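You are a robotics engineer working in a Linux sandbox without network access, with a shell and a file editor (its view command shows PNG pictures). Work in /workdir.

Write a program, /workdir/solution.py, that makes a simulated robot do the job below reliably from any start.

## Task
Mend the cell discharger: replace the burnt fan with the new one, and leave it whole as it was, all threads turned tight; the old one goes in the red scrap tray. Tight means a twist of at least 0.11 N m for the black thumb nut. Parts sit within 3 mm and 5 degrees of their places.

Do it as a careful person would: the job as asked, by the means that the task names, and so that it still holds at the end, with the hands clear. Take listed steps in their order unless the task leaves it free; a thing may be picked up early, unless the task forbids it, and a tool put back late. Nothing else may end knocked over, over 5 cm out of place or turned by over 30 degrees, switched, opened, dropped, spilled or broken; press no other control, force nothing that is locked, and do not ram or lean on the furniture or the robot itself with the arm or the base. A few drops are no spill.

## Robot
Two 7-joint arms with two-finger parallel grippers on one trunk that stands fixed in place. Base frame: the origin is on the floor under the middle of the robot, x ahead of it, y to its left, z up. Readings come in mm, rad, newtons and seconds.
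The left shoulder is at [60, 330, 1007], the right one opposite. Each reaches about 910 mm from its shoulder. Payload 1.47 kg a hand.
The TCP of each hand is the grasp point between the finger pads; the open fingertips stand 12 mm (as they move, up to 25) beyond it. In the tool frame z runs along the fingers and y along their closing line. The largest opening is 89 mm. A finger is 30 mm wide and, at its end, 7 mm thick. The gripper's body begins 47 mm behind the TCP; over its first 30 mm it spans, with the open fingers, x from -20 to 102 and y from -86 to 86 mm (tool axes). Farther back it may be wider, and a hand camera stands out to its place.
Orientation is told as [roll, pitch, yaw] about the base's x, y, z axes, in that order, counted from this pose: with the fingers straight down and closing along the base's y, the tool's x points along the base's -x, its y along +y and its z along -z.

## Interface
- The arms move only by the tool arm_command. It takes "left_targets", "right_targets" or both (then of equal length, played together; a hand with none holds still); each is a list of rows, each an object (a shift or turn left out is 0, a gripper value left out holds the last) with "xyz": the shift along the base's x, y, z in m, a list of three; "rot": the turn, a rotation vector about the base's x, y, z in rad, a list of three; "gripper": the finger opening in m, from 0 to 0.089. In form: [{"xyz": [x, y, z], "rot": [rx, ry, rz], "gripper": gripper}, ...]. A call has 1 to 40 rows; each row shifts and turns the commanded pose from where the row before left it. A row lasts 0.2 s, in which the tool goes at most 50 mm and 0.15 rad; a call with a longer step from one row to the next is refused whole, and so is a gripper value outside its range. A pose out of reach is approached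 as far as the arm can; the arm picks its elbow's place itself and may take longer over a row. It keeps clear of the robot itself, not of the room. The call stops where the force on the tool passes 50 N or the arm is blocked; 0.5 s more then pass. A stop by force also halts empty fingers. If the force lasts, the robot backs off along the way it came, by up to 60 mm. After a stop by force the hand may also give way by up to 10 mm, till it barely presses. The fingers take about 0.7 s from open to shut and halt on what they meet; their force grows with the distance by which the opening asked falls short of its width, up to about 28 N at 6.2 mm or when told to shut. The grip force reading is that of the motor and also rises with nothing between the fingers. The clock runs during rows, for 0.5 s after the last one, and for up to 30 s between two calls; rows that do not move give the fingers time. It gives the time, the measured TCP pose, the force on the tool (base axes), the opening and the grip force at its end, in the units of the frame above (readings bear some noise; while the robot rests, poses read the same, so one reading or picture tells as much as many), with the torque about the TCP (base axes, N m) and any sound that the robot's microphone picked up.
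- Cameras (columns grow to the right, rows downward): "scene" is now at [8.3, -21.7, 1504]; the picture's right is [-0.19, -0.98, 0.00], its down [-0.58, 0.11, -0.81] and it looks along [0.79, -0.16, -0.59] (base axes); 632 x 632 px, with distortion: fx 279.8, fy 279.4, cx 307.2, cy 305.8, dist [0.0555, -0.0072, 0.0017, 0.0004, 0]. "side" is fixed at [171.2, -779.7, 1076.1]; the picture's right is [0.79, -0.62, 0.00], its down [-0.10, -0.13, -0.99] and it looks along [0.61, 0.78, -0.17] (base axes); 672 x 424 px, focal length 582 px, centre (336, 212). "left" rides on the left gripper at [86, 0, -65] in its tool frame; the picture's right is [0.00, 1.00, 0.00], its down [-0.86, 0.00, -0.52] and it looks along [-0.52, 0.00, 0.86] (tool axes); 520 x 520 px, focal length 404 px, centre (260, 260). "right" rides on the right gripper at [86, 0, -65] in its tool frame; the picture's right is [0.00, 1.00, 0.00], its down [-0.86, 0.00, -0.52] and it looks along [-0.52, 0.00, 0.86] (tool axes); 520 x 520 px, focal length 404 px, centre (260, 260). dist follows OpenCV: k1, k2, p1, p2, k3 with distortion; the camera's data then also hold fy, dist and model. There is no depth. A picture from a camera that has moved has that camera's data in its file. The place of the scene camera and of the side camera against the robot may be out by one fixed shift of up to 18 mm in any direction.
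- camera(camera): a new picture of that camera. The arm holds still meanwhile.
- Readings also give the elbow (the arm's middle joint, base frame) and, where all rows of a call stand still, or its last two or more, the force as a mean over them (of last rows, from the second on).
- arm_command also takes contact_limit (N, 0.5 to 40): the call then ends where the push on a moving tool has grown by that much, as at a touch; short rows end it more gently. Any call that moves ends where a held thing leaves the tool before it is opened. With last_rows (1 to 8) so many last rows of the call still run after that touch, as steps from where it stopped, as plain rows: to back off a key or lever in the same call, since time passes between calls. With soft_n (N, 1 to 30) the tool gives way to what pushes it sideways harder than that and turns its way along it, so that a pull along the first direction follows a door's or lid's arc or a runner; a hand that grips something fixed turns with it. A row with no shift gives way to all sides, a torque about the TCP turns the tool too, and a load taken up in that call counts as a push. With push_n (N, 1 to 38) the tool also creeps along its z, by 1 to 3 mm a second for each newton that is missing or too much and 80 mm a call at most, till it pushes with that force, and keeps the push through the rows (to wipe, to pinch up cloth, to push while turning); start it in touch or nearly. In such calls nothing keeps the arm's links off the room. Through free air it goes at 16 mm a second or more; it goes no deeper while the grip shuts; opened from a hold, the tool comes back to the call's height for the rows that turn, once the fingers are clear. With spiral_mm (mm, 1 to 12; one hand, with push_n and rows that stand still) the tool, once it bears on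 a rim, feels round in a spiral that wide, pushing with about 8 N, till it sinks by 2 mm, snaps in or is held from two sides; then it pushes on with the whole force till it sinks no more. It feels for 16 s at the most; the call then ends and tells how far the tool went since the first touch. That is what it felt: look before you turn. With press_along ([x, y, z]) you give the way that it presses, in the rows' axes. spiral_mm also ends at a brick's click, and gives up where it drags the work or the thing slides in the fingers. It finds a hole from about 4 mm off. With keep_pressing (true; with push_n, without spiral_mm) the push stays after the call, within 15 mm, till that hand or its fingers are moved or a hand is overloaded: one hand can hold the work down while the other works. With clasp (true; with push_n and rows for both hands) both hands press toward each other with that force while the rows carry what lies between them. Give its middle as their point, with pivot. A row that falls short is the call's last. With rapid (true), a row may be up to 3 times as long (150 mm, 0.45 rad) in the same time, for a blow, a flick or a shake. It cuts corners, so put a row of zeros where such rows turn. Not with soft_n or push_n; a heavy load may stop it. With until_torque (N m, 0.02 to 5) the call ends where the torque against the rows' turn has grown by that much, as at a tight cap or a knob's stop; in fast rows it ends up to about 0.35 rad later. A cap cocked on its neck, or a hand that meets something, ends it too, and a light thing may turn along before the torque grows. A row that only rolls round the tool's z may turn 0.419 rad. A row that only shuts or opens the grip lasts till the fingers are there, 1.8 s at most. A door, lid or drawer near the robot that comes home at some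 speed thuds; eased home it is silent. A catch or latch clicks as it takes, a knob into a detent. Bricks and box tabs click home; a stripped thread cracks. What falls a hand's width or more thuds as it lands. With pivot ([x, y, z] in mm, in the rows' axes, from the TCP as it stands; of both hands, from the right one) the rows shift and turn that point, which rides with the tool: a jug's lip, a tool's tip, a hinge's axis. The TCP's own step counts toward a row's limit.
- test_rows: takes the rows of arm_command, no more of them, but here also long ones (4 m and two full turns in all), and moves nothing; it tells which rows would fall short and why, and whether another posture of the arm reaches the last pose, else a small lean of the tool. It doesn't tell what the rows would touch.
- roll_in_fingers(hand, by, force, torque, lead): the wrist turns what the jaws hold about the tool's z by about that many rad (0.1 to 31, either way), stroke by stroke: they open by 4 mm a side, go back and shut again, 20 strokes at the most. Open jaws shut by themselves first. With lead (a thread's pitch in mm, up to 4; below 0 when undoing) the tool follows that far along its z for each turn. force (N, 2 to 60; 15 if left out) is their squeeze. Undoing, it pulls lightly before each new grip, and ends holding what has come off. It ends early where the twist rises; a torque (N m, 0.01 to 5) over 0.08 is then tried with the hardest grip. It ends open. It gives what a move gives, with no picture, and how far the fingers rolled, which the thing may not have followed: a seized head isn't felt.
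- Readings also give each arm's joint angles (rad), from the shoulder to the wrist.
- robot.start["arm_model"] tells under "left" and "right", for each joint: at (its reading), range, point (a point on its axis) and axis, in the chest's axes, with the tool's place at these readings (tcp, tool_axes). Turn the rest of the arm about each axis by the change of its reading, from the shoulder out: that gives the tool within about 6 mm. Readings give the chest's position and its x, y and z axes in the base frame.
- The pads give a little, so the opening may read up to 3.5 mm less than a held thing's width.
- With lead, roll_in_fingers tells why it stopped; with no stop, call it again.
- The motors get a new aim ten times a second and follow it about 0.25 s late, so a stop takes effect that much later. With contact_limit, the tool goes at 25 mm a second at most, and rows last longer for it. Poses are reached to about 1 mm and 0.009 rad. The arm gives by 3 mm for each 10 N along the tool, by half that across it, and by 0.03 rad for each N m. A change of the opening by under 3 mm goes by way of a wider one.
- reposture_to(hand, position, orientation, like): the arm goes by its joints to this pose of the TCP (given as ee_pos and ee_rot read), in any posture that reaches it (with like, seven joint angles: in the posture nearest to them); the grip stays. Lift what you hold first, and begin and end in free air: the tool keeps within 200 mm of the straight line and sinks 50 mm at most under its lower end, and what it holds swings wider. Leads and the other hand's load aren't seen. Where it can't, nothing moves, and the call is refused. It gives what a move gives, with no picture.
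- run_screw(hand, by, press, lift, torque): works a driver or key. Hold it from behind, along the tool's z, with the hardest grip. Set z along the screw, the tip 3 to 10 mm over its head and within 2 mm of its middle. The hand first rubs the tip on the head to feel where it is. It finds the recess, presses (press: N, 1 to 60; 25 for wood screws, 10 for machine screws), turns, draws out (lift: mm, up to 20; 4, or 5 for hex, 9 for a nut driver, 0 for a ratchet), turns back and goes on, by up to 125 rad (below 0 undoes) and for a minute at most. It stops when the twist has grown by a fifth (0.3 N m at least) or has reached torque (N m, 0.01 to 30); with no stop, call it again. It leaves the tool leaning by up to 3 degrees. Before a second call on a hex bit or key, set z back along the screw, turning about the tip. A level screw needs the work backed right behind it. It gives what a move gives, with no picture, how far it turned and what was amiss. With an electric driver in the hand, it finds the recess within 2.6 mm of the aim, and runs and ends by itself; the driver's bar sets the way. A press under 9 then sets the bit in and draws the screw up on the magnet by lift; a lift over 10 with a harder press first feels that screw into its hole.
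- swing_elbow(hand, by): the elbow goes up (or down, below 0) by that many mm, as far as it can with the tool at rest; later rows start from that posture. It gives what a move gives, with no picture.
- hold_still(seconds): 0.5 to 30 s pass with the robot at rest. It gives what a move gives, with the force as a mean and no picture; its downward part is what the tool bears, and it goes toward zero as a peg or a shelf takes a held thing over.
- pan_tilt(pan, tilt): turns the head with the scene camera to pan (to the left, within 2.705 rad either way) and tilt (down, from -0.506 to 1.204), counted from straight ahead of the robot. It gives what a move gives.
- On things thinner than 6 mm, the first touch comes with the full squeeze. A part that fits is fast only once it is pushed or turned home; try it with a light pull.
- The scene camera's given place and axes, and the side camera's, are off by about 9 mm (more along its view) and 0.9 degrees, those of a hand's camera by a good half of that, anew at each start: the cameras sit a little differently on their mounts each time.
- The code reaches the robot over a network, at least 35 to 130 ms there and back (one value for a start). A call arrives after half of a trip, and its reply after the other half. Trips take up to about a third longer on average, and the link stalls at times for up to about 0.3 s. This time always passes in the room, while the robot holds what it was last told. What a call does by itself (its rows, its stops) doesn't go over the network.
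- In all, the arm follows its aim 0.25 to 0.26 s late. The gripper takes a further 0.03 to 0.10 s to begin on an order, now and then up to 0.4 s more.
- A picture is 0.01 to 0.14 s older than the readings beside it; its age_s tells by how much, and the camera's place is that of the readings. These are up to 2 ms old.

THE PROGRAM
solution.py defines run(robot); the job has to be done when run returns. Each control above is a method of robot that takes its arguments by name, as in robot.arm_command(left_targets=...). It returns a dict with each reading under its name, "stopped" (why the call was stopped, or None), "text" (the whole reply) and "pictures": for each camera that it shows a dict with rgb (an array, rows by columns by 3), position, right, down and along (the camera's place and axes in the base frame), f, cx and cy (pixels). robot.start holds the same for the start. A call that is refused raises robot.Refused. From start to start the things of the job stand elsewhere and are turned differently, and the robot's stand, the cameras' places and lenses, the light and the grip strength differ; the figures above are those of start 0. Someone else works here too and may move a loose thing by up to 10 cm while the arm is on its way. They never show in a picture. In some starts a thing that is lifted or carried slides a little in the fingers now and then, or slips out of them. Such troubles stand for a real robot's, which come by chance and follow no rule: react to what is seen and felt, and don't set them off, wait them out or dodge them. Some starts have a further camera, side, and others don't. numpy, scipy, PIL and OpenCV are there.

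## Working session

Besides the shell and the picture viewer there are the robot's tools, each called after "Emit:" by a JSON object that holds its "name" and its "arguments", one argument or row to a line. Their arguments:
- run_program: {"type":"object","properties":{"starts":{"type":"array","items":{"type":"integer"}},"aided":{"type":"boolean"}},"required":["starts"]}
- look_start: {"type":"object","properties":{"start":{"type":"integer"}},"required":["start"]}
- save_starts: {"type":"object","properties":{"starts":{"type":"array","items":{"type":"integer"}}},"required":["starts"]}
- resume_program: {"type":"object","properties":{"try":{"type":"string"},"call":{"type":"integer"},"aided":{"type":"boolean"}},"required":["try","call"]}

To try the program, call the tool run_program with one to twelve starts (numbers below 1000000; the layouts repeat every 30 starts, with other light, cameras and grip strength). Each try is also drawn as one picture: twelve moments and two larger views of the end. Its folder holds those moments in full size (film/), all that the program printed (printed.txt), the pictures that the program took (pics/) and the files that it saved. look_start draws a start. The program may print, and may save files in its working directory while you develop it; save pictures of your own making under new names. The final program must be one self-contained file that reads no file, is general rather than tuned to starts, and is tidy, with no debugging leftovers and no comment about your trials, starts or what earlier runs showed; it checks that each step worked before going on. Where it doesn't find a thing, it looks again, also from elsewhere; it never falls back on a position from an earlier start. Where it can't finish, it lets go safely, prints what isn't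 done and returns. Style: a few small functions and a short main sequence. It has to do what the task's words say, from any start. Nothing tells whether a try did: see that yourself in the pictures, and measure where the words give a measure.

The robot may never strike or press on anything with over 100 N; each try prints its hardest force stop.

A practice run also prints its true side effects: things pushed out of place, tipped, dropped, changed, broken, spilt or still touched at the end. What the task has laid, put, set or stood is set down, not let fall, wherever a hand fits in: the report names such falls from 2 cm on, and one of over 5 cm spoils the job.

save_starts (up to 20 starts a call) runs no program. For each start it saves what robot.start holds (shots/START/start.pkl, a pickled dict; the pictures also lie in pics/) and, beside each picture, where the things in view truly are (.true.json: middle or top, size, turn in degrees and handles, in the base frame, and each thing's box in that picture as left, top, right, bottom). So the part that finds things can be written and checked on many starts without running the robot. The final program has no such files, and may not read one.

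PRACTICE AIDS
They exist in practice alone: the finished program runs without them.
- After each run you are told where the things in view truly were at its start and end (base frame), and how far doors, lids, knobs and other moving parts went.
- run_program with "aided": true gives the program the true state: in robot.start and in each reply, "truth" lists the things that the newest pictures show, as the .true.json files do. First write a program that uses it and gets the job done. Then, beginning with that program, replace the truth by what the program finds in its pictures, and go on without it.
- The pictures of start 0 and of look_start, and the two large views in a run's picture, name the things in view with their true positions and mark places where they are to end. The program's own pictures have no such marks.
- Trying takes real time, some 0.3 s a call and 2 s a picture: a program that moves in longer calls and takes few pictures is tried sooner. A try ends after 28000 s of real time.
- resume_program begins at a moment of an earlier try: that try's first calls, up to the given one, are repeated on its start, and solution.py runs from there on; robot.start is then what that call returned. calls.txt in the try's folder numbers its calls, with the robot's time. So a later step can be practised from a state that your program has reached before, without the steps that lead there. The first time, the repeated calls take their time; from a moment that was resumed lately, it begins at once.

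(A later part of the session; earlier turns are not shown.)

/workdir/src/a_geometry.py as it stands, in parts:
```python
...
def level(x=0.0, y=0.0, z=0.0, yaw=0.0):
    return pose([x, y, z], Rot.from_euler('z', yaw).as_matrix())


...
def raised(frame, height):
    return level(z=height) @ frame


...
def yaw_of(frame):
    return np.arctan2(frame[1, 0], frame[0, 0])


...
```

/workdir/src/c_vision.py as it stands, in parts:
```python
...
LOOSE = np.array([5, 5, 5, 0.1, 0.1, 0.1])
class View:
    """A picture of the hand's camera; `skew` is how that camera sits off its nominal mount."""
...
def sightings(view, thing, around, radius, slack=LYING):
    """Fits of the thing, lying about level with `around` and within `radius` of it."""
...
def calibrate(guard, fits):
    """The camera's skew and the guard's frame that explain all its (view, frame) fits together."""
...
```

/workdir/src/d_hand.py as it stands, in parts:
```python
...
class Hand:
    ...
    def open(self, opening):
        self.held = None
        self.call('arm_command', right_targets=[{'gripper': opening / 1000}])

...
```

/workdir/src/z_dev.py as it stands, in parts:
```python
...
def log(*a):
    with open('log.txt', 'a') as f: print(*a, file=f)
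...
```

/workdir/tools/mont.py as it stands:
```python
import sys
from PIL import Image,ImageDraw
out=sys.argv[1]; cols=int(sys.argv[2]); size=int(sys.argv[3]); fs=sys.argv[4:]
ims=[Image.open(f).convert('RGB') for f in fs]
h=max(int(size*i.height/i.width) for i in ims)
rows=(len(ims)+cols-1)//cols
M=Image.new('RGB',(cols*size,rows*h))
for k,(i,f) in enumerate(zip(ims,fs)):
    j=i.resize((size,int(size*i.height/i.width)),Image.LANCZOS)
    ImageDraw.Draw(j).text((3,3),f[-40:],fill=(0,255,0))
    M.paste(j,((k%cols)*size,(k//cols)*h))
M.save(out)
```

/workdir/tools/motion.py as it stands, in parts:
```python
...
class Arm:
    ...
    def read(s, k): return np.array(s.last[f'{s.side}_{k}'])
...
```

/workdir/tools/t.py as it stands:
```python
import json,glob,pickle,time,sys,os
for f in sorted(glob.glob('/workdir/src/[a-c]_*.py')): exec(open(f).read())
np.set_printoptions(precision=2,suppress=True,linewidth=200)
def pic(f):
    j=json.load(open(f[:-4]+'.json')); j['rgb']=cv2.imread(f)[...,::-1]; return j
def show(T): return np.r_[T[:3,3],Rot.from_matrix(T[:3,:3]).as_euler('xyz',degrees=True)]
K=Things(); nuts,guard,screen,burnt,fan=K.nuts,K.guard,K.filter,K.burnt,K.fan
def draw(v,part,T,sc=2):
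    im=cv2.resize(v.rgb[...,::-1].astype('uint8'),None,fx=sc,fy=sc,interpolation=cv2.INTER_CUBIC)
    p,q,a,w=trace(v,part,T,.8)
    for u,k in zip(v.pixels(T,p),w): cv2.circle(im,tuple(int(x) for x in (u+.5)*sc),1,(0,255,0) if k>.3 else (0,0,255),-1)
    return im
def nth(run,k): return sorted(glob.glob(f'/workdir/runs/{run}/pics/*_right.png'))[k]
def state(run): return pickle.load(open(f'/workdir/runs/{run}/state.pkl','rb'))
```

View /workdir/v/a.png

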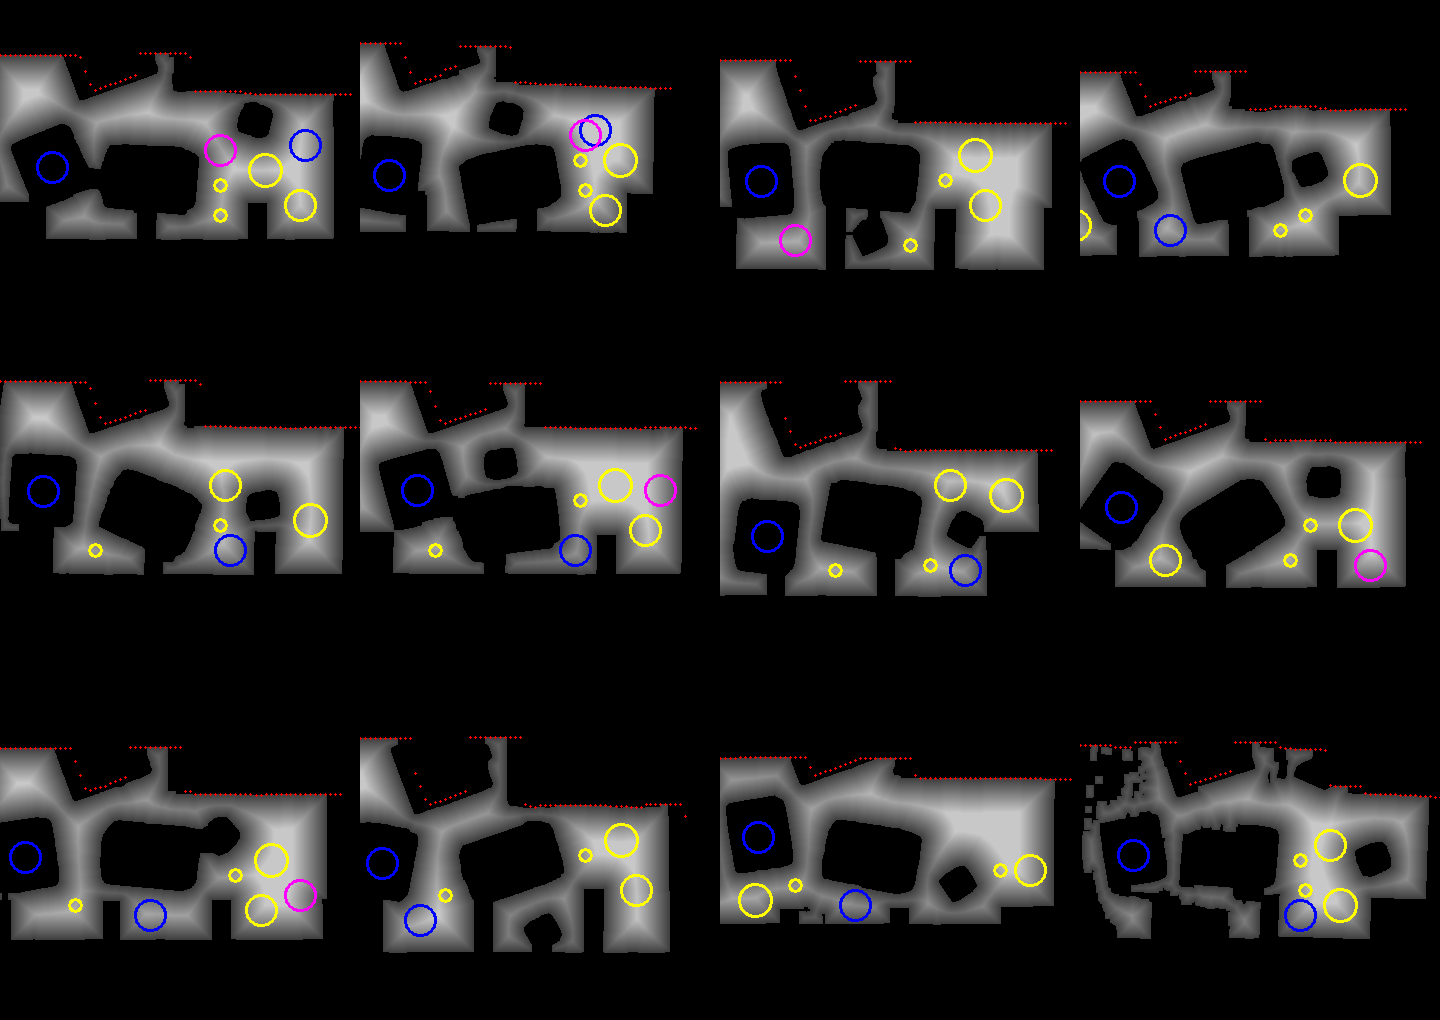

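Emit:
{"name": "run_program", "arguments": {
  "starts": [0,1,3,4,5,6,7,8,9,10,28,29]
}}

```text
start 0: the program ran to its end; ended at 1230 s after 398 calls; force stops 0; side effects: none; picture: runs/015_start0/film.png
truly, at the start (base frame, mm): cell discharger middle [678.0, -58.0, 798.0], turned -95.0 degrees; new fan middle [793.0, -269.0, 750.0], turned 75.0 degrees; dust filter middle [676.0, -83.0, 836.0], turned -95.0 degrees; fan guard middle [676.0, -83.0, 844.0], turned -95.0 degrees; black thumb nut middle [658.0, -61.0, 855.0], turned -95.0 degrees; black thumb nut middle [694.0, -104.0, 855.0], turned -95.0 degrees; burnt fan middle [676.0, -83.0, 822.0], turned -95.0 degrees; scrap top [703.0, 132.0, 744.0], turned -68.0 degrees; red scrap tray middle [703.0, 132.0, 754.0], turned -68.0 degrees
truly, at the end (base frame, mm): cell discharger middle [677.0, -58.0, 798.0], turned -95.0 degrees; new fan middle [675.0, -84.0, 822.0], turned -95.0 degrees; dust filter middle [675.0, -84.0, 836.0], turned -95.0 degrees; fan guard middle [676.0, -83.0, 844.0], turned -95.0 degrees; black thumb nut middle [657.0, -62.0, 855.0], turned 17.0 degrees; black thumb nut middle [694.0, -105.0, 855.0], turned 45.0 degrees; burnt fan middle [706.0, 135.0, 754.0], turned -54.0 degrees; scrap top [703.0, 132.0, 744.0], turned -68.0 degrees; discharger leaflet middle [949.0, -267.0, 873.0], turned -90.0 degrees

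start 1: the program ran to its end; ended at 1175 s after 335 calls; force stops 0; side effects: none; picture: runs/015_start1/film.png
truly, at the start (base frame, mm): cell discharger middle [703.0, -94.0, 798.0], turned -94.0 degrees; new fan middle [730.0, -284.0, 750.0], turned -132.0 degrees; dust filter middle [701.0, -119.0, 836.0], turned -94.0 degrees; fan guard middle [701.0, -119.0, 844.0], turned -94.0 degrees; black thumb nut middle [682.0, -98.0, 855.0], turned -94.0 degrees; black thumb nut middle [719.0, -141.0, 855.0], turned -94.0 degrees; burnt fan middle [701.0, -119.0, 822.0], turned -94.0 degrees; scrap top [739.0, 125.0, 744.0], turned -75.0 degrees
truly, at the end (base frame, mm): cell discharger middle [703.0, -98.0, 798.0], turned -96.0 degrees; new fan middle [700.0, -124.0, 822.0], turned -96.0 degrees; dust filter middle [700.0, -123.0, 836.0], turned -96.0 degrees; fan guard middle [700.0, -123.0, 844.0], turned -97.0 degrees; black thumb nut middle [682.0, -101.0, 855.0], turned 63.0 degrees; black thumb nut middle [717.0, -145.0, 855.0], turned 52.0 degrees; burnt fan middle [741.0, 126.0, 754.0], turned -56.0 degrees; scrap top [739.0, 125.0, 744.0], turned -75.0 degrees

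start 3: the program ran to its end; ended at 194 s after 122 calls; force stops 0; side effects: none; picture: runs/015_start3/film.png
truly, at the start (base frame, mm): cell discharger middle [691.0, -112.0, 798.0], turned -94.0 degrees; new fan middle [575.0, -117.0, 750.0], turned 26.0 degrees; dust filter middle [689.0, -136.0, 836.0], turned -94.0 degrees; fan guard middle [689.0, -136.0, 844.0], turned -94.0 degrees; black thumb nut middle [670.0, -115.0, 855.0], turned -94.0 degrees; black thumb nut middle [707.0, -158.0, 855.0], turned -94.0 degrees; burnt fan middle [689.0, -136.0, 822.0], turned -94.0 degrees; scrap top [685.0, 101.0, 744.0], turned -84.0 degrees; red scrap tray middle [685.0, 101.0, 754.0], turned -84.0 degrees
truly, at the end (base frame, mm): cell discharger middle [691.0, -112.0, 798.0], turned -94.0 degrees; new fan middle [575.0, -117.0, 750.0], turned 26.0 degrees; dust filter middle [689.0, -136.0, 836.0], turned -94.0 degrees; fan guard middle [689.0, -136.0, 844.0], turned -94.0 degrees; black thumb nut middle [670.0, -115.0, 855.0], turned -94.0 degrees; black thumb nut middle [707.0, -158.0, 855.0], turned -94.0 degrees; burnt fan middle [689.0, -136.0, 822.0], turned -94.0 degrees; scrap top [685.0, 101.0, 744.0], turned -84.0 degrees; discharger leaflet middle [901.0, -319.0, 873.0], turned -90.0 degrees; red scrap tray middle [685.0, 101.0, 754.0], turned -84.0 degrees
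survey: the guard shows in too few pictures
survey: the guard shows in too few pictures
survey: the guard shows in too few pictures
survey: the guard shows in too few pictures
survey: the guard shows in too few pictures
survey: the guard shows in too few pictures
Not done: survey
Not done: take_off thumb nut
Not done: take_off thumb nut
Not done: take_off fan guard
Not done: take_off dust filter
Not done: scrap burnt fan
Not done: put_on new fan
Not done: put_on dust filter
Not done: put_on fan guard
Not done: screw_on thumb nut
Not done: screw_on thumb nut

start 4: the program ran to its end; ended at 1170 s after 376 calls; force stops 0; side effects: none; picture: runs/015_start4/film.png
truly, at the start (base frame, mm): cell discharger middle [698.0, -203.0, 798.0], turned -92.0 degrees; new fan middle [565.0, -313.0, 750.0], turned 62.0 degrees; dust filter middle [698.0, -228.0, 836.0], turned -92.0 degrees; fan guard middle [698.0, -228.0, 844.0], turned -92.0 degrees; black thumb nut middle [678.0, -207.0, 855.0], turned -92.0 degrees; black thumb nut middle [717.0, -248.0, 855.0], turned -92.0 degrees; burnt fan middle [698.0, -228.0, 822.0], turned -92.0 degrees; scrap top [645.0, 14.0, 744.0], turned -86.0 degrees; red scrap tray middle [645.0, 14.0, 754.0], turned -86.0 degrees
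truly, at the end (base frame, mm): cell discharger middle [697.0, -204.0, 798.0], turned -92.0 degrees; new fan middle [697.0, -229.0, 822.0], turned -92.0 degrees; dust filter middle [697.0, -229.0, 836.0], turned -92.0 degrees; fan guard middle [697.0, -229.0, 844.0], turned -92.0 degrees; black thumb nut middle [677.0, -208.0, 855.0], turned 52.0 degrees; black thumb nut middle [716.0, -249.0, 855.0], turned -133.0 degrees; burnt fan middle [646.0, 16.0, 754.0], turned -60.0 degrees; scrap top [645.0, 14.0, 744.0], turned -86.0 degrees; red scrap tray middle [645.0, 14.0, 754.0], turned -86.0 degrees; discharger leaflet middle [899.0, -417.0, 873.0], turned -90.0 degrees; new carbon filter middle [881.0, -136.0, 745.0], turned 20.0 degrees

start 5: the program ran to its end; ended at 1137 s after 401 calls; force stops 0; side effects: none; picture: runs/015_start5/film.png
truly, at the start (base frame, mm): cell discharger middle [703.0, -254.0, 798.0], turned -76.0 degrees; new fan middle [730.0, -414.0, 750.0], turned 20.0 degrees; dust filter middle [709.0, -278.0, 836.0], turned -76.0 degrees; fan guard middle [709.0, -278.0, 844.0], turned -76.0 degrees; black thumb nut middle [685.0, -264.0, 855.0], turned -76.0 degrees; black thumb nut middle [733.0, -293.0, 855.0], turned -76.0 degrees; burnt fan middle [709.0, -278.0, 822.0], turned -76.0 degrees; scrap top [707.0, -32.0, 744.0], turned -65.0 degrees; red scrap tray middle [707.0, -32.0, 754.0], turned -65.0 degrees
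truly, at the end (base frame, mm): cell discharger middle [702.0, -258.0, 798.0], turned -77.0 degrees; new fan middle [707.0, -282.0, 822.0], turned -77.0 degrees; dust filter middle [707.0, -282.0, 836.0], turned -77.0 degrees; fan guard middle [707.0, -282.0, 844.0], turned -77.0 degrees; black thumb nut middle [639.0, -418.0, 747.0], turned -76.0 degrees; black thumb nut middle [652.0, -339.0, 749.0], turned 112.0 degrees; burnt fan middle [710.0, -32.0, 754.0], turned -65.0 degrees; scrap top [707.0, -32.0, 744.0], turned -65.0 degrees; red scrap tray middle [707.0, -32.0, 754.0], turned -65.0 degrees
screw_on: the thumb nut is no longer there
screw_on: the thumb nut left the fingers
screw_on: the thumb nut is no longer there
screw_on: the thumb nut is not to be seen
screw_on: the thumb nut is not to be seen
screw_on: the thumb nut is not to be seen
Not done: screw_on thumb nut
Not done: screw_on thumb nut

start 6: the program ran to its end; ended at 1297 s after 426 calls; force stops 0; side effects: none; picture: runs/015_start6/film.png
truly, at the start (base frame, mm): cell discharger middle [641.0, -77.0, 798.0], turned -106.0 degrees; new fan middle [685.0, -265.0, 750.0], turned -19.0 degrees; dust filter middle [634.0, -101.0, 836.0], turned -106.0 degrees; fan guard middle [634.0, -101.0, 844.0], turned -106.0 degrees; black thumb nut middle [620.0, -76.0, 855.0], turned -106.0 degrees; black thumb nut middle [648.0, -126.0, 855.0], turned -106.0 degrees; burnt fan middle [634.0, -101.0, 822.0], turned -106.0 degrees; scrap top [687.0, 119.0, 744.0], turned -98.0 degrees; red scrap tray middle [687.0, 119.0, 754.0], turned -98.0 degrees
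truly, at the end (base frame, mm): cell discharger middle [640.0, -78.0, 798.0], turned -106.0 degrees; new fan middle [634.0, -102.0, 822.0], turned -106.0 degrees; dust filter middle [634.0, -102.0, 836.0], turned -106.0 degrees; fan guard middle [633.0, -102.0, 844.0], turned -106.0 degrees; black thumb nut middle [619.0, -77.0, 855.0], turned 27.0 degrees; black thumb nut middle [647.0, -127.0, 855.0], turned -134.0 degrees; burnt fan middle [689.0, 121.0, 754.0], turned -54.0 degrees; scrap top [687.0, 119.0, 744.0], turned -98.0 degrees; discharger leaflet middle [899.0, -317.0, 873.0], turned -90.0 degrees
screw_on: the nut is not screwed down tight

start 7: the program ran to its end; ended at 1156 s after 346 calls; force stops 0; side effects: none; picture: runs/015_start7/film.png
truly, at the start (base frame, mm): cell discharger middle [684.0, -139.0, 798.0], turned -86.0 degrees; new fan middle [656.0, -365.0, 750.0], turned -168.0 degrees; dust filter middle [686.0, -164.0, 836.0], turned -86.0 degrees; fan guard middle [686.0, -164.0, 844.0], turned -86.0 degrees; black thumb nut middle [665.0, -146.0, 855.0], turned -86.0 degrees; black thumb nut middle [707.0, -183.0, 855.0], turned -86.0 degrees; burnt fan middle [686.0, -164.0, 822.0], turned -86.0 degrees; scrap top [721.0, 45.0, 744.0], turned -89.0 degrees
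truly, at the end (base frame, mm): cell discharger middle [683.0, -141.0, 798.0], turned -86.0 degrees; new fan middle [685.0, -166.0, 822.0], turned -86.0 degrees; dust filter middle [685.0, -166.0, 836.0], turned -86.0 degrees; fan guard middle [685.0, -166.0, 844.0], turned -86.0 degrees; black thumb nut middle [664.0, -147.0, 855.0], turned -40.0 degrees; black thumb nut middle [706.0, -184.0, 855.0], turned -139.0 degrees; burnt fan middle [722.0, 45.0, 754.0], turned -60.0 degrees; scrap top [721.0, 45.0, 744.0], turned -89.0 degrees; red scrap tray middle [721.0, 45.0, 754.0], turned -89.0 degrees; discharger leaflet middle [949.0, -367.0, 873.0], turned -90.0 degrees

start 8: the program ran to its end; ended at 202 s after 122 calls; force stops 0; side effects: none; picture: runs/015_start8/film.png
truly, at the start (base frame, mm): cell discharger middle [694.0, -87.0, 798.0], turned -106.0 degrees; new fan middle [566.0, -83.0, 750.0], turned 122.0 degrees; dust filter middle [687.0, -111.0, 836.0], turned -106.0 degrees; fan guard middle [687.0, -111.0, 844.0], turned -106.0 degrees; black thumb nut middle [674.0, -86.0, 855.0], turned -106.0 degrees; black thumb nut middle [701.0, -136.0, 855.0], turned -106.0 degrees; burnt fan middle [687.0, -111.0, 822.0], turned -106.0 degrees; scrap top [659.0, 105.0, 744.0], turned -72.0 degrees
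truly, at the end (base frame, mm): cell discharger middle [694.0, -87.0, 798.0], turned -106.0 degrees; new fan middle [566.0, -83.0, 750.0], turned 122.0 degrees; dust filter middle [687.0, -111.0, 836.0], turned -106.0 degrees; fan guard middle [687.0, -111.0, 844.0], turned -106.0 degrees; black thumb nut middle [674.0, -86.0, 855.0], turned -106.0 degrees; black thumb nut middle [701.0, -136.0, 855.0], turned -106.0 degrees; burnt fan middle [687.0, -111.0, 822.0], turned -106.0 degrees; scrap top [659.0, 105.0, 744.0], turned -72.0 degrees; discharger leaflet middle [899.0, -317.0, 873.0], turned -90.0 degrees; red scrap tray middle [659.0, 105.0, 754.0], turned -72.0 degrees
survey: the guard shows in too few pictures
survey: the guard shows in too few pictures
survey: the guard shows in too few pictures
survey: the guard shows in too few pictures
survey: the guard shows in too few pictures
survey: the guard shows in too few pictures
Not done: survey
Not done: take_off thumb nut
Not done: take_off thumb nut
Not done: take_off fan guard
Not done: take_off dust filter
Not done: scrap burnt fan
Not done: put_on new fan
Not done: put_on dust filter
Not done: put_on fan guard
Not done: screw_on thumb nut
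Not done: screw_on thumb nut

start 9: the program ran to its end; ended at 1210 s after 392 calls; force stops 0; side effects: none; picture: runs/015_start9/film.png
truly, at the start (base frame, mm): cell discharger middle [666.0, -114.0, 798.0], turned -104.0 degrees; new fan middle [751.0, -258.0, 750.0], turned -178.0 degrees; dust filter middle [660.0, -139.0, 836.0], turned -104.0 degrees; fan guard middle [660.0, -139.0, 844.0], turned -104.0 degrees; black thumb nut middle [645.0, -115.0, 855.0], turned -104.0 degrees; black thumb nut middle [675.0, -163.0, 855.0], turned -104.0 degrees; burnt fan middle [660.0, -139.0, 822.0], turned -104.0 degrees; scrap top [636.0, 125.0, 744.0], turned -94.0 degrees; red scrap tray middle [636.0, 125.0, 754.0], turned -94.0 degrees
truly, at the end (base frame, mm): cell discharger middle [663.0, -117.0, 798.0], turned -105.0 degrees; new fan middle [658.0, -141.0, 822.0], turned -105.0 degrees; dust filter middle [657.0, -141.0, 836.0], turned -105.0 degrees; fan guard middle [657.0, -141.0, 844.0], turned -105.0 degrees; black thumb nut middle [643.0, -117.0, 855.0], turned 45.0 degrees; black thumb nut middle [671.0, -165.0, 855.0], turned -64.0 degrees; burnt fan middle [640.0, 127.0, 754.0], turned -52.0 degrees; scrap top [636.0, 125.0, 744.0], turned -94.0 degrees; discharger leaflet middle [899.0, -317.0, 873.0], turned -90.0 degrees

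start 10: the program ran to its end; ended at 1167 s after 355 calls; force stops 0; side effects: none; picture: runs/015_start10/film.png
truly, at the start (base frame, mm): cell discharger middle [676.0, -41.0, 798.0], turned -113.0 degrees; new fan middle [694.0, -268.0, 750.0], turned -171.0 degrees; dust filter middle [667.0, -64.0, 836.0], turned -113.0 degrees; fan guard middle [667.0, -64.0, 844.0], turned -113.0 degrees; black thumb nut middle [656.0, -37.0, 855.0], turned -113.0 degrees; black thumb nut middle [677.0, -90.0, 855.0], turned -113.0 degrees; burnt fan middle [667.0, -64.0, 822.0], turned -113.0 degrees; scrap top [722.0, 169.0, 744.0], turned -93.0 degrees; red scrap tray middle [722.0, 169.0, 754.0], turned -93.0 degrees
truly, at the end (base frame, mm): cell discharger middle [673.0, -47.0, 798.0], turned -114.0 degrees; new fan middle [663.0, -69.0, 822.0], turned -114.0 degrees; dust filter middle [663.0, -70.0, 836.0], turned -114.0 degrees; fan guard middle [663.0, -70.0, 844.0], turned -114.0 degrees; black thumb nut middle [653.0, -43.0, 855.0], turned 41.0 degrees; black thumb nut middle [673.0, -96.0, 855.0], turned -3.0 degrees; burnt fan middle [722.0, 170.0, 754.0], turned -53.0 degrees; scrap top [722.0, 169.0, 744.0], turned -93.0 degrees; discharger leaflet middle [949.0, -267.0, 873.0], turned -90.0 degrees

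start 28: the program ran to its end; ended at 1246 s after 383 calls; force stops 0; side effects: none; picture: runs/015_start28/film.png
truly, at the start (base frame, mm): cell discharger middle [739.0, -208.0, 798.0], turned -100.0 degrees; new fan middle [688.0, -384.0, 750.0], turned -56.0 degrees; dust filter middle [735.0, -233.0, 836.0], turned -100.0 degrees; fan guard middle [735.0, -233.0, 844.0], turned -100.0 degrees; black thumb nut middle [719.0, -210.0, 855.0], turned -100.0 degrees; black thumb nut middle [751.0, -256.0, 855.0], turned -100.0 degrees; burnt fan middle [735.0, -233.0, 822.0], turned -100.0 degrees; scrap top [782.0, 12.0, 744.0], turned -81.0 degrees
truly, at the end (base frame, mm): cell discharger middle [738.0, -209.0, 798.0], turned -100.0 degrees; new fan middle [734.0, -234.0, 822.0], turned -100.0 degrees; dust filter middle [734.0, -234.0, 836.0], turned -100.0 degrees; fan guard middle [733.0, -233.0, 844.0], turned -100.0 degrees; black thumb nut middle [717.0, -211.0, 855.0], turned -11.0 degrees; black thumb nut middle [750.0, -257.0, 855.0], turned -135.0 degrees; burnt fan middle [784.0, 14.0, 754.0], turned -65.0 degrees; scrap top [782.0, 12.0, 744.0], turned -81.0 degrees; red scrap tray middle [782.0, 12.0, 754.0], turned -81.0 degrees
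put_on: the new fan is no longer there
screw_on: the thumb nut left the fingers

start 29: the program ran to its end; ended at 1149 s after 331 calls; force stops 0; side effects: none; picture: runs/015_start29/film.png
truly, at the start (base frame, mm): cell discharger middle [712.0, -178.0, 798.0], turned -92.0 degrees; new fan middle [718.0, -466.0, 750.0], turned 21.0 degrees; dust filter middle [711.0, -203.0, 836.0], turned -92.0 degrees; fan guard middle [711.0, -203.0, 844.0], turned -92.0 degrees; black thumb nut middle [692.0, -182.0, 855.0], turned -92.0 degrees; black thumb nut middle [730.0, -223.0, 855.0], turned -92.0 degrees; burnt fan middle [711.0, -203.0, 822.0], turned -92.0 degrees; scrap top [725.0, 13.0, 744.0], turned -78.0 degrees
truly, at the end (base frame, mm): cell discharger middle [711.0, -178.0, 798.0], turned -93.0 degrees; new fan middle [710.0, -203.0, 822.0], turned -93.0 degrees; dust filter middle [710.0, -203.0, 836.0], turned -93.0 degrees; fan guard middle [710.0, -203.0, 844.0], turned -93.0 degrees; black thumb nut middle [691.0, -182.0, 855.0], turned 47.0 degrees; black thumb nut middle [729.0, -224.0, 855.0], turned -107.0 degrees; burnt fan middle [728.0, 15.0, 754.0], turned -63.0 degrees; scrap top [725.0, 13.0, 744.0], turned -78.0 degrees; red scrap tray middle [725.0, 13.0, 754.0], turned -78.0 degrees
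screw_on: the thumb nut is no longer there
```

```bash
cd /workdir; grep -E "FIT|PIC" runs/015_start3/log.txt | sed -n '1,21p' | cut -c1-130; echo; grep -E "FIT" runs/015_start8/log.txt | sed -n '1,10p' | cut -c1-130; python - <<'E'
exec(open('tools/t.py').read())
os.system('python tools/mont.py v/a.png 5 320 '+' '.join([nth('015_start3',k) for k in (1,4,5,6,7)]+[nth('015_start8',k) for k in (1,4,5,6,7)]))
E
```

```text
#4 survey>look_from PIC1 [ 620.6  -160.06 1050.11]
#6 survey>look_from PIC2 [ 621.2    57.94 1052.45]
#8 survey>look_from PIC3 [ 620.09 -377.58 1048.25]
   FIT survey [ 696.3  -140.56  858.19    0.77    1.12   -4.32] s0.84 [0.08, 0.06]
#10 survey>circle_guard>look_from PIC4 [ 661.22 -183.54  906.74]
#12 survey>circle_guard>look_from PIC5 [ 690.52 -149.95  914.87]
#14 survey>circle_guard>look_from PIC6 [671.12 -96.61 903.94]
#16 survey>circle_guard>look_from PIC7 [ 666.56 -178.68  903.61]
#18 survey>circle_guard>look_from PIC8 [ 691.72 -131.11  914.86]
#20 survey>circle_guard>look_from PIC9 [ 693.42 -101.58  915.69]
   FIT survey []
   FIT survey [ 696.94 -128.19  855.43    0.81    0.19   -4.68] s0.81 []
   FIT survey []
   FIT survey [ 695.5  -146.28  853.9     0.1    -0.22   -4.57] s0.77 []
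   FIT survey [ 687.43 -148.31  855.24   -0.29   -0.19   -4.61] s0.79 []
   FIT survey [ 699.08 -141.88  854.23   -0.11   -0.3    -4.67] s0.81 []
   FIT survey [ 696.3  -140.56  858.19    0.75    1.14   -4.29] s0.84 []
   FIT survey []
   FIT survey []
#24 survey>look_from PIC10 [ 620.12 -160.37 1050.82]
#26 survey>look_from PIC11 [ 618.83   62.14 1050.12]

   FIT survey [ 695.68 -105.37  861.14    0.69   -0.59  -16.48] s0.83 [0.73, 0.08, 0.06]
   FIT survey []
   FIT survey []
   FIT survey [ 697.48 -104.5   855.29    0.92   -0.53  -16.33] s0.76 []
   FIT survey []
   FIT survey []
   FIT survey [ 699.08 -111.03  855.75    0.8    -0.74  -16.37] s0.78 []
   FIT survey [ 695.68 -105.37  861.15    0.68   -0.58  -16.48] s0.83 []
   FIT survey [ 695.72 -107.31  856.74   -0.37   -0.92  -16.38] s0.73 []
   FIT survey []
```

View /workdir/v/a.png

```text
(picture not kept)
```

```bash
cd /workdir && cat > /tmp/g.py <<'E'
exec(open('tools/t.py').read())
import re
for run in sorted(glob.glob('runs/015_start*')):
    run=run[5:]; V=[View(pic(nth(run,k)),np.eye(4)) for k in range(1,10)]
    t=time.time()
    def spot(v,around,r): return max((f for z in (-12,-6,0,6,12) for f in sightings(v,guard,raised(around,z),r,LOOSE)),key=lambda f:f[1],default=(None,0))
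    far=[spot(v,level(*v.camera[:2,3],848),200) for v in V[:3]]
    f=max(far,key=lambda f:f[1])[0]; dev=level(*f[:2,3],848,yaw_of(f)); t1=time.time()-t
    fits=[spot(v,dev,30) for v in V[3:]+V[:3]]
    sk,d=calibrate(guard,[(v,f) for v,(f,s) in zip(V[3:]+V[:3],fits) if s>.45])
    print(run,np.array([s for _,s in fits]),show(sk),show(d)[[0,1,2,5]],'%.1f %.1f'%(t1,time.time()-t))
E
python /tmp/g.py
```

```text
015_start0 [0.78 0.84 0.8  0.76 0.79 0.81 0.79 0.82 0.  ] [ 4.56  1.04  2.59 -0.26  0.37  0.6 ] [676.3  -82.11 848.26  -4.83] 15.2 33.2
015_start1 [0.79 0.82 0.79 0.74 0.79 0.8  0.84 0.61 0.  ] [-0.99  1.75  2.19 -0.16 -0.1   0.38] [ 701.12 -119.37  847.96   -3.99] 15.6 34.4
015_start10 [0.77 0.81 0.79 0.75 0.76 0.79 0.78 0.82 0.  ] [ 0.45 -6.46  0.63 -0.19  0.35  0.38] [666.32 -63.82 848.12 -23.02] 13.4 30.0
015_start28 [0.77 0.81 0.81 0.75 0.77 0.79 0.81 0.   0.79] [-0.17 -1.34  0.66  0.07 -0.11 -0.61] [ 735.34 -232.37  848.05  -10.33] 12.7 29.7
015_start29 [0.71 0.8  0.78 0.72 0.78 0.79 0.79 0.   0.69] [-2.49 -2.93  0.23  0.33 -0.22  0.04] [ 711.1  -202.11  847.55   -2.59] 13.0 31.2
015_start3 [0.79 0.81 0.81 0.77 0.79 0.81 0.84 0.   0.  ] [-4.38  7.07 11.08 -0.14  0.05 -0.03] [ 688.29 -136.48  847.92   -4.52] 11.8 25.0
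015_start4 [0.78 0.82 0.81 0.75 0.79 0.78 0.82 0.   0.81] [-3.74 -1.1  -1.1  -0.08  0.19 -0.39] [ 697.46 -227.68  848.25   -1.84] 11.1 28.5
015_start5 [0.78 0.81 0.8  0.74 0.76 0.79 0.81 0.   0.84] [ 1.82 -1.86  7.76 -0.39  0.04  0.2 ] [ 709.51 -277.86  847.93   13.99] 16.3 33.8
015_start6 [0.76 0.8  0.79 0.76 0.78 0.8  0.81 0.82 0.  ] [-1.38  2.74 -7.02  0.09  0.23  0.09] [ 633.78 -100.48  848.16  -15.72] 13.6 31.0
015_start7 [0.8  0.82 0.8  0.76 0.8  0.82 0.84 0.   0.  ] [-3.8  -6.12 -8.38 -0.01  0.55  0.66] [ 685.86 -163.83  848.4     4.15] 12.4 28.2
015_start8 [0.77 0.8  0.76 0.77 0.79 0.78 0.83 0.73 0.  ] [ 1.69  5.65 13.27 -0.61  0.71 -0.09] [ 686.9  -110.99  847.61  -16.19] 14.5 30.1
015_start9 [0.78 0.82 0.79 0.76 0.78 0.79 0.84 0.   0.  ] [ 2.49  3.19  6.79  0.22 -0.08  0.04] [ 659.87 -139.26  848.51  -13.97] 20.7 36.8
```

```bash
cd /workdir && cat > tools/lg.sh <<'E'
#!/bin/bash
# lg.sh run from_regex count
sed -n "/$2/,\$p" /workdir/runs/$1/log.txt | sed 's/F \[[^]]*\] //; s/ j [-0-9. ]* t / t /' | grep -v -E "travel>move|settle>move|settle PIC" | head -${3:-30} | cut -c1-${4:-170}
E
chmod +x tools/lg.sh; tools/lg.sh 015_start5 "STEP screw_on" 62
```

```text
==STEP screw_on thumb nut
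#293 find>search>look_down_on>look_from PIC102 [ 499.09 -351.38  916.8 ]
   FIT pick_up>find>search>seen [ 610.24 -357.75  753.8     0.      0.    -20.49] s0.64 [0.36, 0.36, 0.32]
#296 take>pick_up>lift>close_in PIC103 [ 610.61 -356.17  788.49]
   FIT pick_up>lift>close_in>refit [ 610.24 -357.75  753.8     0.      0.    -23.62] s0.00 [-0.15]
!!TROUBLE the thumb nut is no longer there
#299 find>search>look_down_on>look_from PIC104 [ 501.12 -353.58  917.31]
   FIT pick_up>find>search>seen [ 615.02 -306.85  753.8     0.      0.    -23.62] s0.59 [0.38, 0.34, 0.34]
#302 take>pick_up>lift>close_in PIC105 [ 602.42 -310.06  796.13]
   FIT pick_up>lift>close_in>refit [ 616.14 -306.9   757.55   -0.52    7.97   12.35] s0.47 [0.45]
#308 pick_up>lift>close_in>move contact_limit=4 [605.5, -309.1, 775.7] [0.002, 0.412, -2.923] o 33.8 t 873.6
#312 take>pick_up>lift>shut_on [605.5, -309.2, 776.5] [0.002, 0.412, -2.923] o 18.2 t 875.9
#313 screw_on>take>pick_up>lift PIC111 [ 605.84 -309.18  776.8 ]
   FIT screw_on>take>pick_up>lift [ 617.15 -307.19  757.43   -0.52    7.97   12.35] s0.25 []
#314 take>pick_up>lift>move [605.3, -309.5, 787.8] [0.002, 0.412, -2.923] o 18.2 t 878.0
!!TROUBLE the thumb nut left the fingers
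#317 find>search>look_down_on>look_from PIC112 [ 507.21 -311.48  918.02]
   FIT pick_up>find>search>seen [ 652.41 -340.07  753.8     0.      0.     12.45] s0.55 [0.41, 0.38, 0.38]
#320 take>pick_up>lift>close_in PIC113 [ 636.4  -344.17  794.23]
   FIT pick_up>lift>close_in>refit [ 651.25 -338.83  753.8     0.      0.     12.38] s0.29 [0.19]
!!TROUBLE the thumb nut is no longer there
#323 find>search>look_down_on>look_from PIC114 [ 540.32 -339.93  918.06]
   FIT pick_up>find>search>seen [ 644.82 -231.37  753.8     0.      0.     12.38] s0.54 [0.52, 0.48, 0.38]
#325 pick_up>find>search>look_from PIC115 [ 622.4  -159.77 1050.81]
   FIT pick_up>find>search>seen [741.03  39.17 753.8    0.     0.   -90.73] s0.52 [0.48, 0.46, 0.45]
#327 find>search>look_down_on>look_from PIC116 [642.36 -12.28 916.7 ]
   FIT pick_up>find>search>seen [742.61  32.32 753.8    0.     0.   -90.73] s0.29 [0.27, 0.25, 0.25]
#329 pick_up>find>search>look_from PIC117 [ 621.03   61.99 1051.3 ]
   FIT pick_up>find>search>seen [ 678.03 -102.43  753.8     0.      0.    -89.88] s0.45 [0.45, 0.43, 0.38]
#331 find>search>look_down_on>look_from PIC118 [ 575.68 -140.35  916.35]
   FIT pick_up>find>search>seen [ 669.22 -104.84  799.8     0.      0.    -89.88] s0.48 [0.43, 0.38, 0.3]
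#333 pick_up>find>search>look_from PIC119 [ 620.67 -380.34 1051.02]
   FIT pick_up>find>search>seen [ 651.66 -339.67  753.8     0.      0.    -90.03] s0.68 [0.5, 0.45, 0.45]
#335 find>search>look_down_on>look_from PIC120 [ 542.25 -341.21  918.22]
   FIT pick_up>find>search>seen [ 652.07 -339.46  753.8     0.      0.    -90.03] s0.50 [0.43, 0.39, 0.32]
#337 pick_up>find>search>look_from PIC121 [ 586.07 -228.41 1030.48]
   FIT pick_up>find>search>seen [ 652.53 -339.78  753.8     0.      0.   -115.56] s0.61 [0.48, 0.46, 0.46]
#339 find>search>look_down_on>look_from PIC122 [ 544.06 -337.19  916.71]
   FIT pick_up>find>search>seen [ 652.01 -339.45  753.8     0.      0.   -115.56] s0.52 [0.36, 0.34, 0.34]
#341 pick_up>find>search>look_from PIC123 [ 585.7    -7.62 1028.95]
   FIT pick_up>find>search>seen [ 726.14   23.8   799.8     0.      0.   -115.47] s0.52 [0.46, 0.43, 0.43]
#343 find>search>look_down_on>look_from PIC124 [628.3  -28.81 918.54]
   FIT pick_up>find>search>seen [ 728.78   23.46  799.8     0.      0.   -115.47] s0.30 [0.25, 0.25, 0.23]
#345 pick_up>find>search>look_from PIC125 [ 588.8  -451.6  1030.15]
   FIT pick_up>find>search>seen [ 652.04 -339.53  753.8     0.      0.   -115.32] s0.61 [0.55, 0.52, 0.43]
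#347 find>search>look_down_on>look_from PIC126 [ 541.25 -335.88  918.08]
   FIT pick_up>find>search>seen [ 651.7  -339.58  753.8     0.      0.   -115.32] s0.50 [0.41, 0.29, 0.25]
!!TROUBLE the thumb nut is not to be seen
#349 find>search>look_down_on>look_from PIC127 [ 543.25 -337.38  917.98]
   FIT pick_up>find>search>seen [ 651.84 -339.36  753.8     0.      0.     12.38] s0.54 [0.43, 0.41, 0.39]
#351 pick_up>find>search>look_from PIC128 [ 621.26 -158.31 1049.77]
   FIT pick_up>find>search>seen [741.21  39.27 753.8    0.     0.   -90.13] s0.48 [0.46, 0.46, 0.45]
#353 find>search>look_down_on>look_from PIC129 [645.31 -13.9  916.57]
   FIT pick_up>find>search>seen [753.14  12.91 753.8    0.     0.   -90.13] s0.29 [0.27, 0.25, 0.23]
#355 pick_up>find>search>look_from PIC130 [ 620.27   58.96 1049.27]
   FIT pick_up>find>search>seen [765.85 -39.47 799.8    0.     0.   -90.11] s0.52 [0.46, 0.45, 0.41]
#357 find>search>look_down_on>look_from PIC131 [663.77 -80.46 918.06]
   FIT pick_up>find>search>seen [781.95 -48.66 753.8    0.     0.   -90.11] s0.38 [0.34, 0.3, 0.27]
#359 pick_up>find>search>look_from PIC132 [ 621.47 -381.12 1052.92]
   FIT pick_up>find>search>seen [ 651.83 -339.65  753.8     0.      0.    -90.15] s0.64 [0.48, 0.45, 0.38]
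#361 find>search>look_down_on>look_from PIC133 [ 541.64 -335.81  912.67]
   FIT pick_up>find>search>seen [ 651.99 -339.58  753.8     0.      0.    -90.15] s0.52 [0.41, 0.34, 0.27]
```

```bash
cd /workdir && python - <<'E'
exec(open('tools/t.py').read())
fs=[nth('015_start5',k) for k in (102,104,105,111,113,120)]
ims=[]
for f in fs:
    im=cv2.imread(f); ims.append((255*(im/255)**.7).astype('uint8'))
cv2.imwrite('v/a.png',np.vstack([np.hstack(ims[:3]),np.hstack(ims[3:])]))
E
grep -E "set_down|STEP" runs/015_start5/log.txt | grep -E "open|STEP" | head -8 | cut -c1-120; grep -B3 "left the fingers" runs/015_start5/log.txt | cut -c1-220
```

```text
==STEP survey
==STEP take_off thumb nut
#45 take_off>park>set_down>open [609.6, -358.2, 768.8] [0.004, 0.0, 2.784] F [0.5, 0.4, 0.0] o 30.1 j -0.037 0.293 t 247
==STEP take_off thumb nut
#75 take_off>park>set_down>open [639.1, -418.3, 766.3] [-0.002, 0.002, -2.904] F [0.1, 0.8, -1.3] o 29.5 j 0.035 -0.374 
==STEP take_off fan guard
#98 take_off>park>set_down>open [670.8, -496.7, 763.1] [0.0, -0.002, -2.904] F [-0.1, -0.2, 0.1] o 66.1 j 0.042 -0.48 t 
==STEP take_off dust filter
#313 screw_on>take>pick_up>lift PIC111 [ 605.84 -309.18  776.8 ]
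   FIT screw_on>take>pick_up>lift [ 617.15 -307.19  757.43   -0.52    7.97   12.35] s0.25 []
#314 take>pick_up>lift>move [605.3, -309.5, 787.8] [0.002, 0.412, -2.923] F [-0.6, -0.4, 0.4] o 18.2 j -0.159 -0.867 t 878.0
!!TROUBLE the thumb nut left the fingers
```

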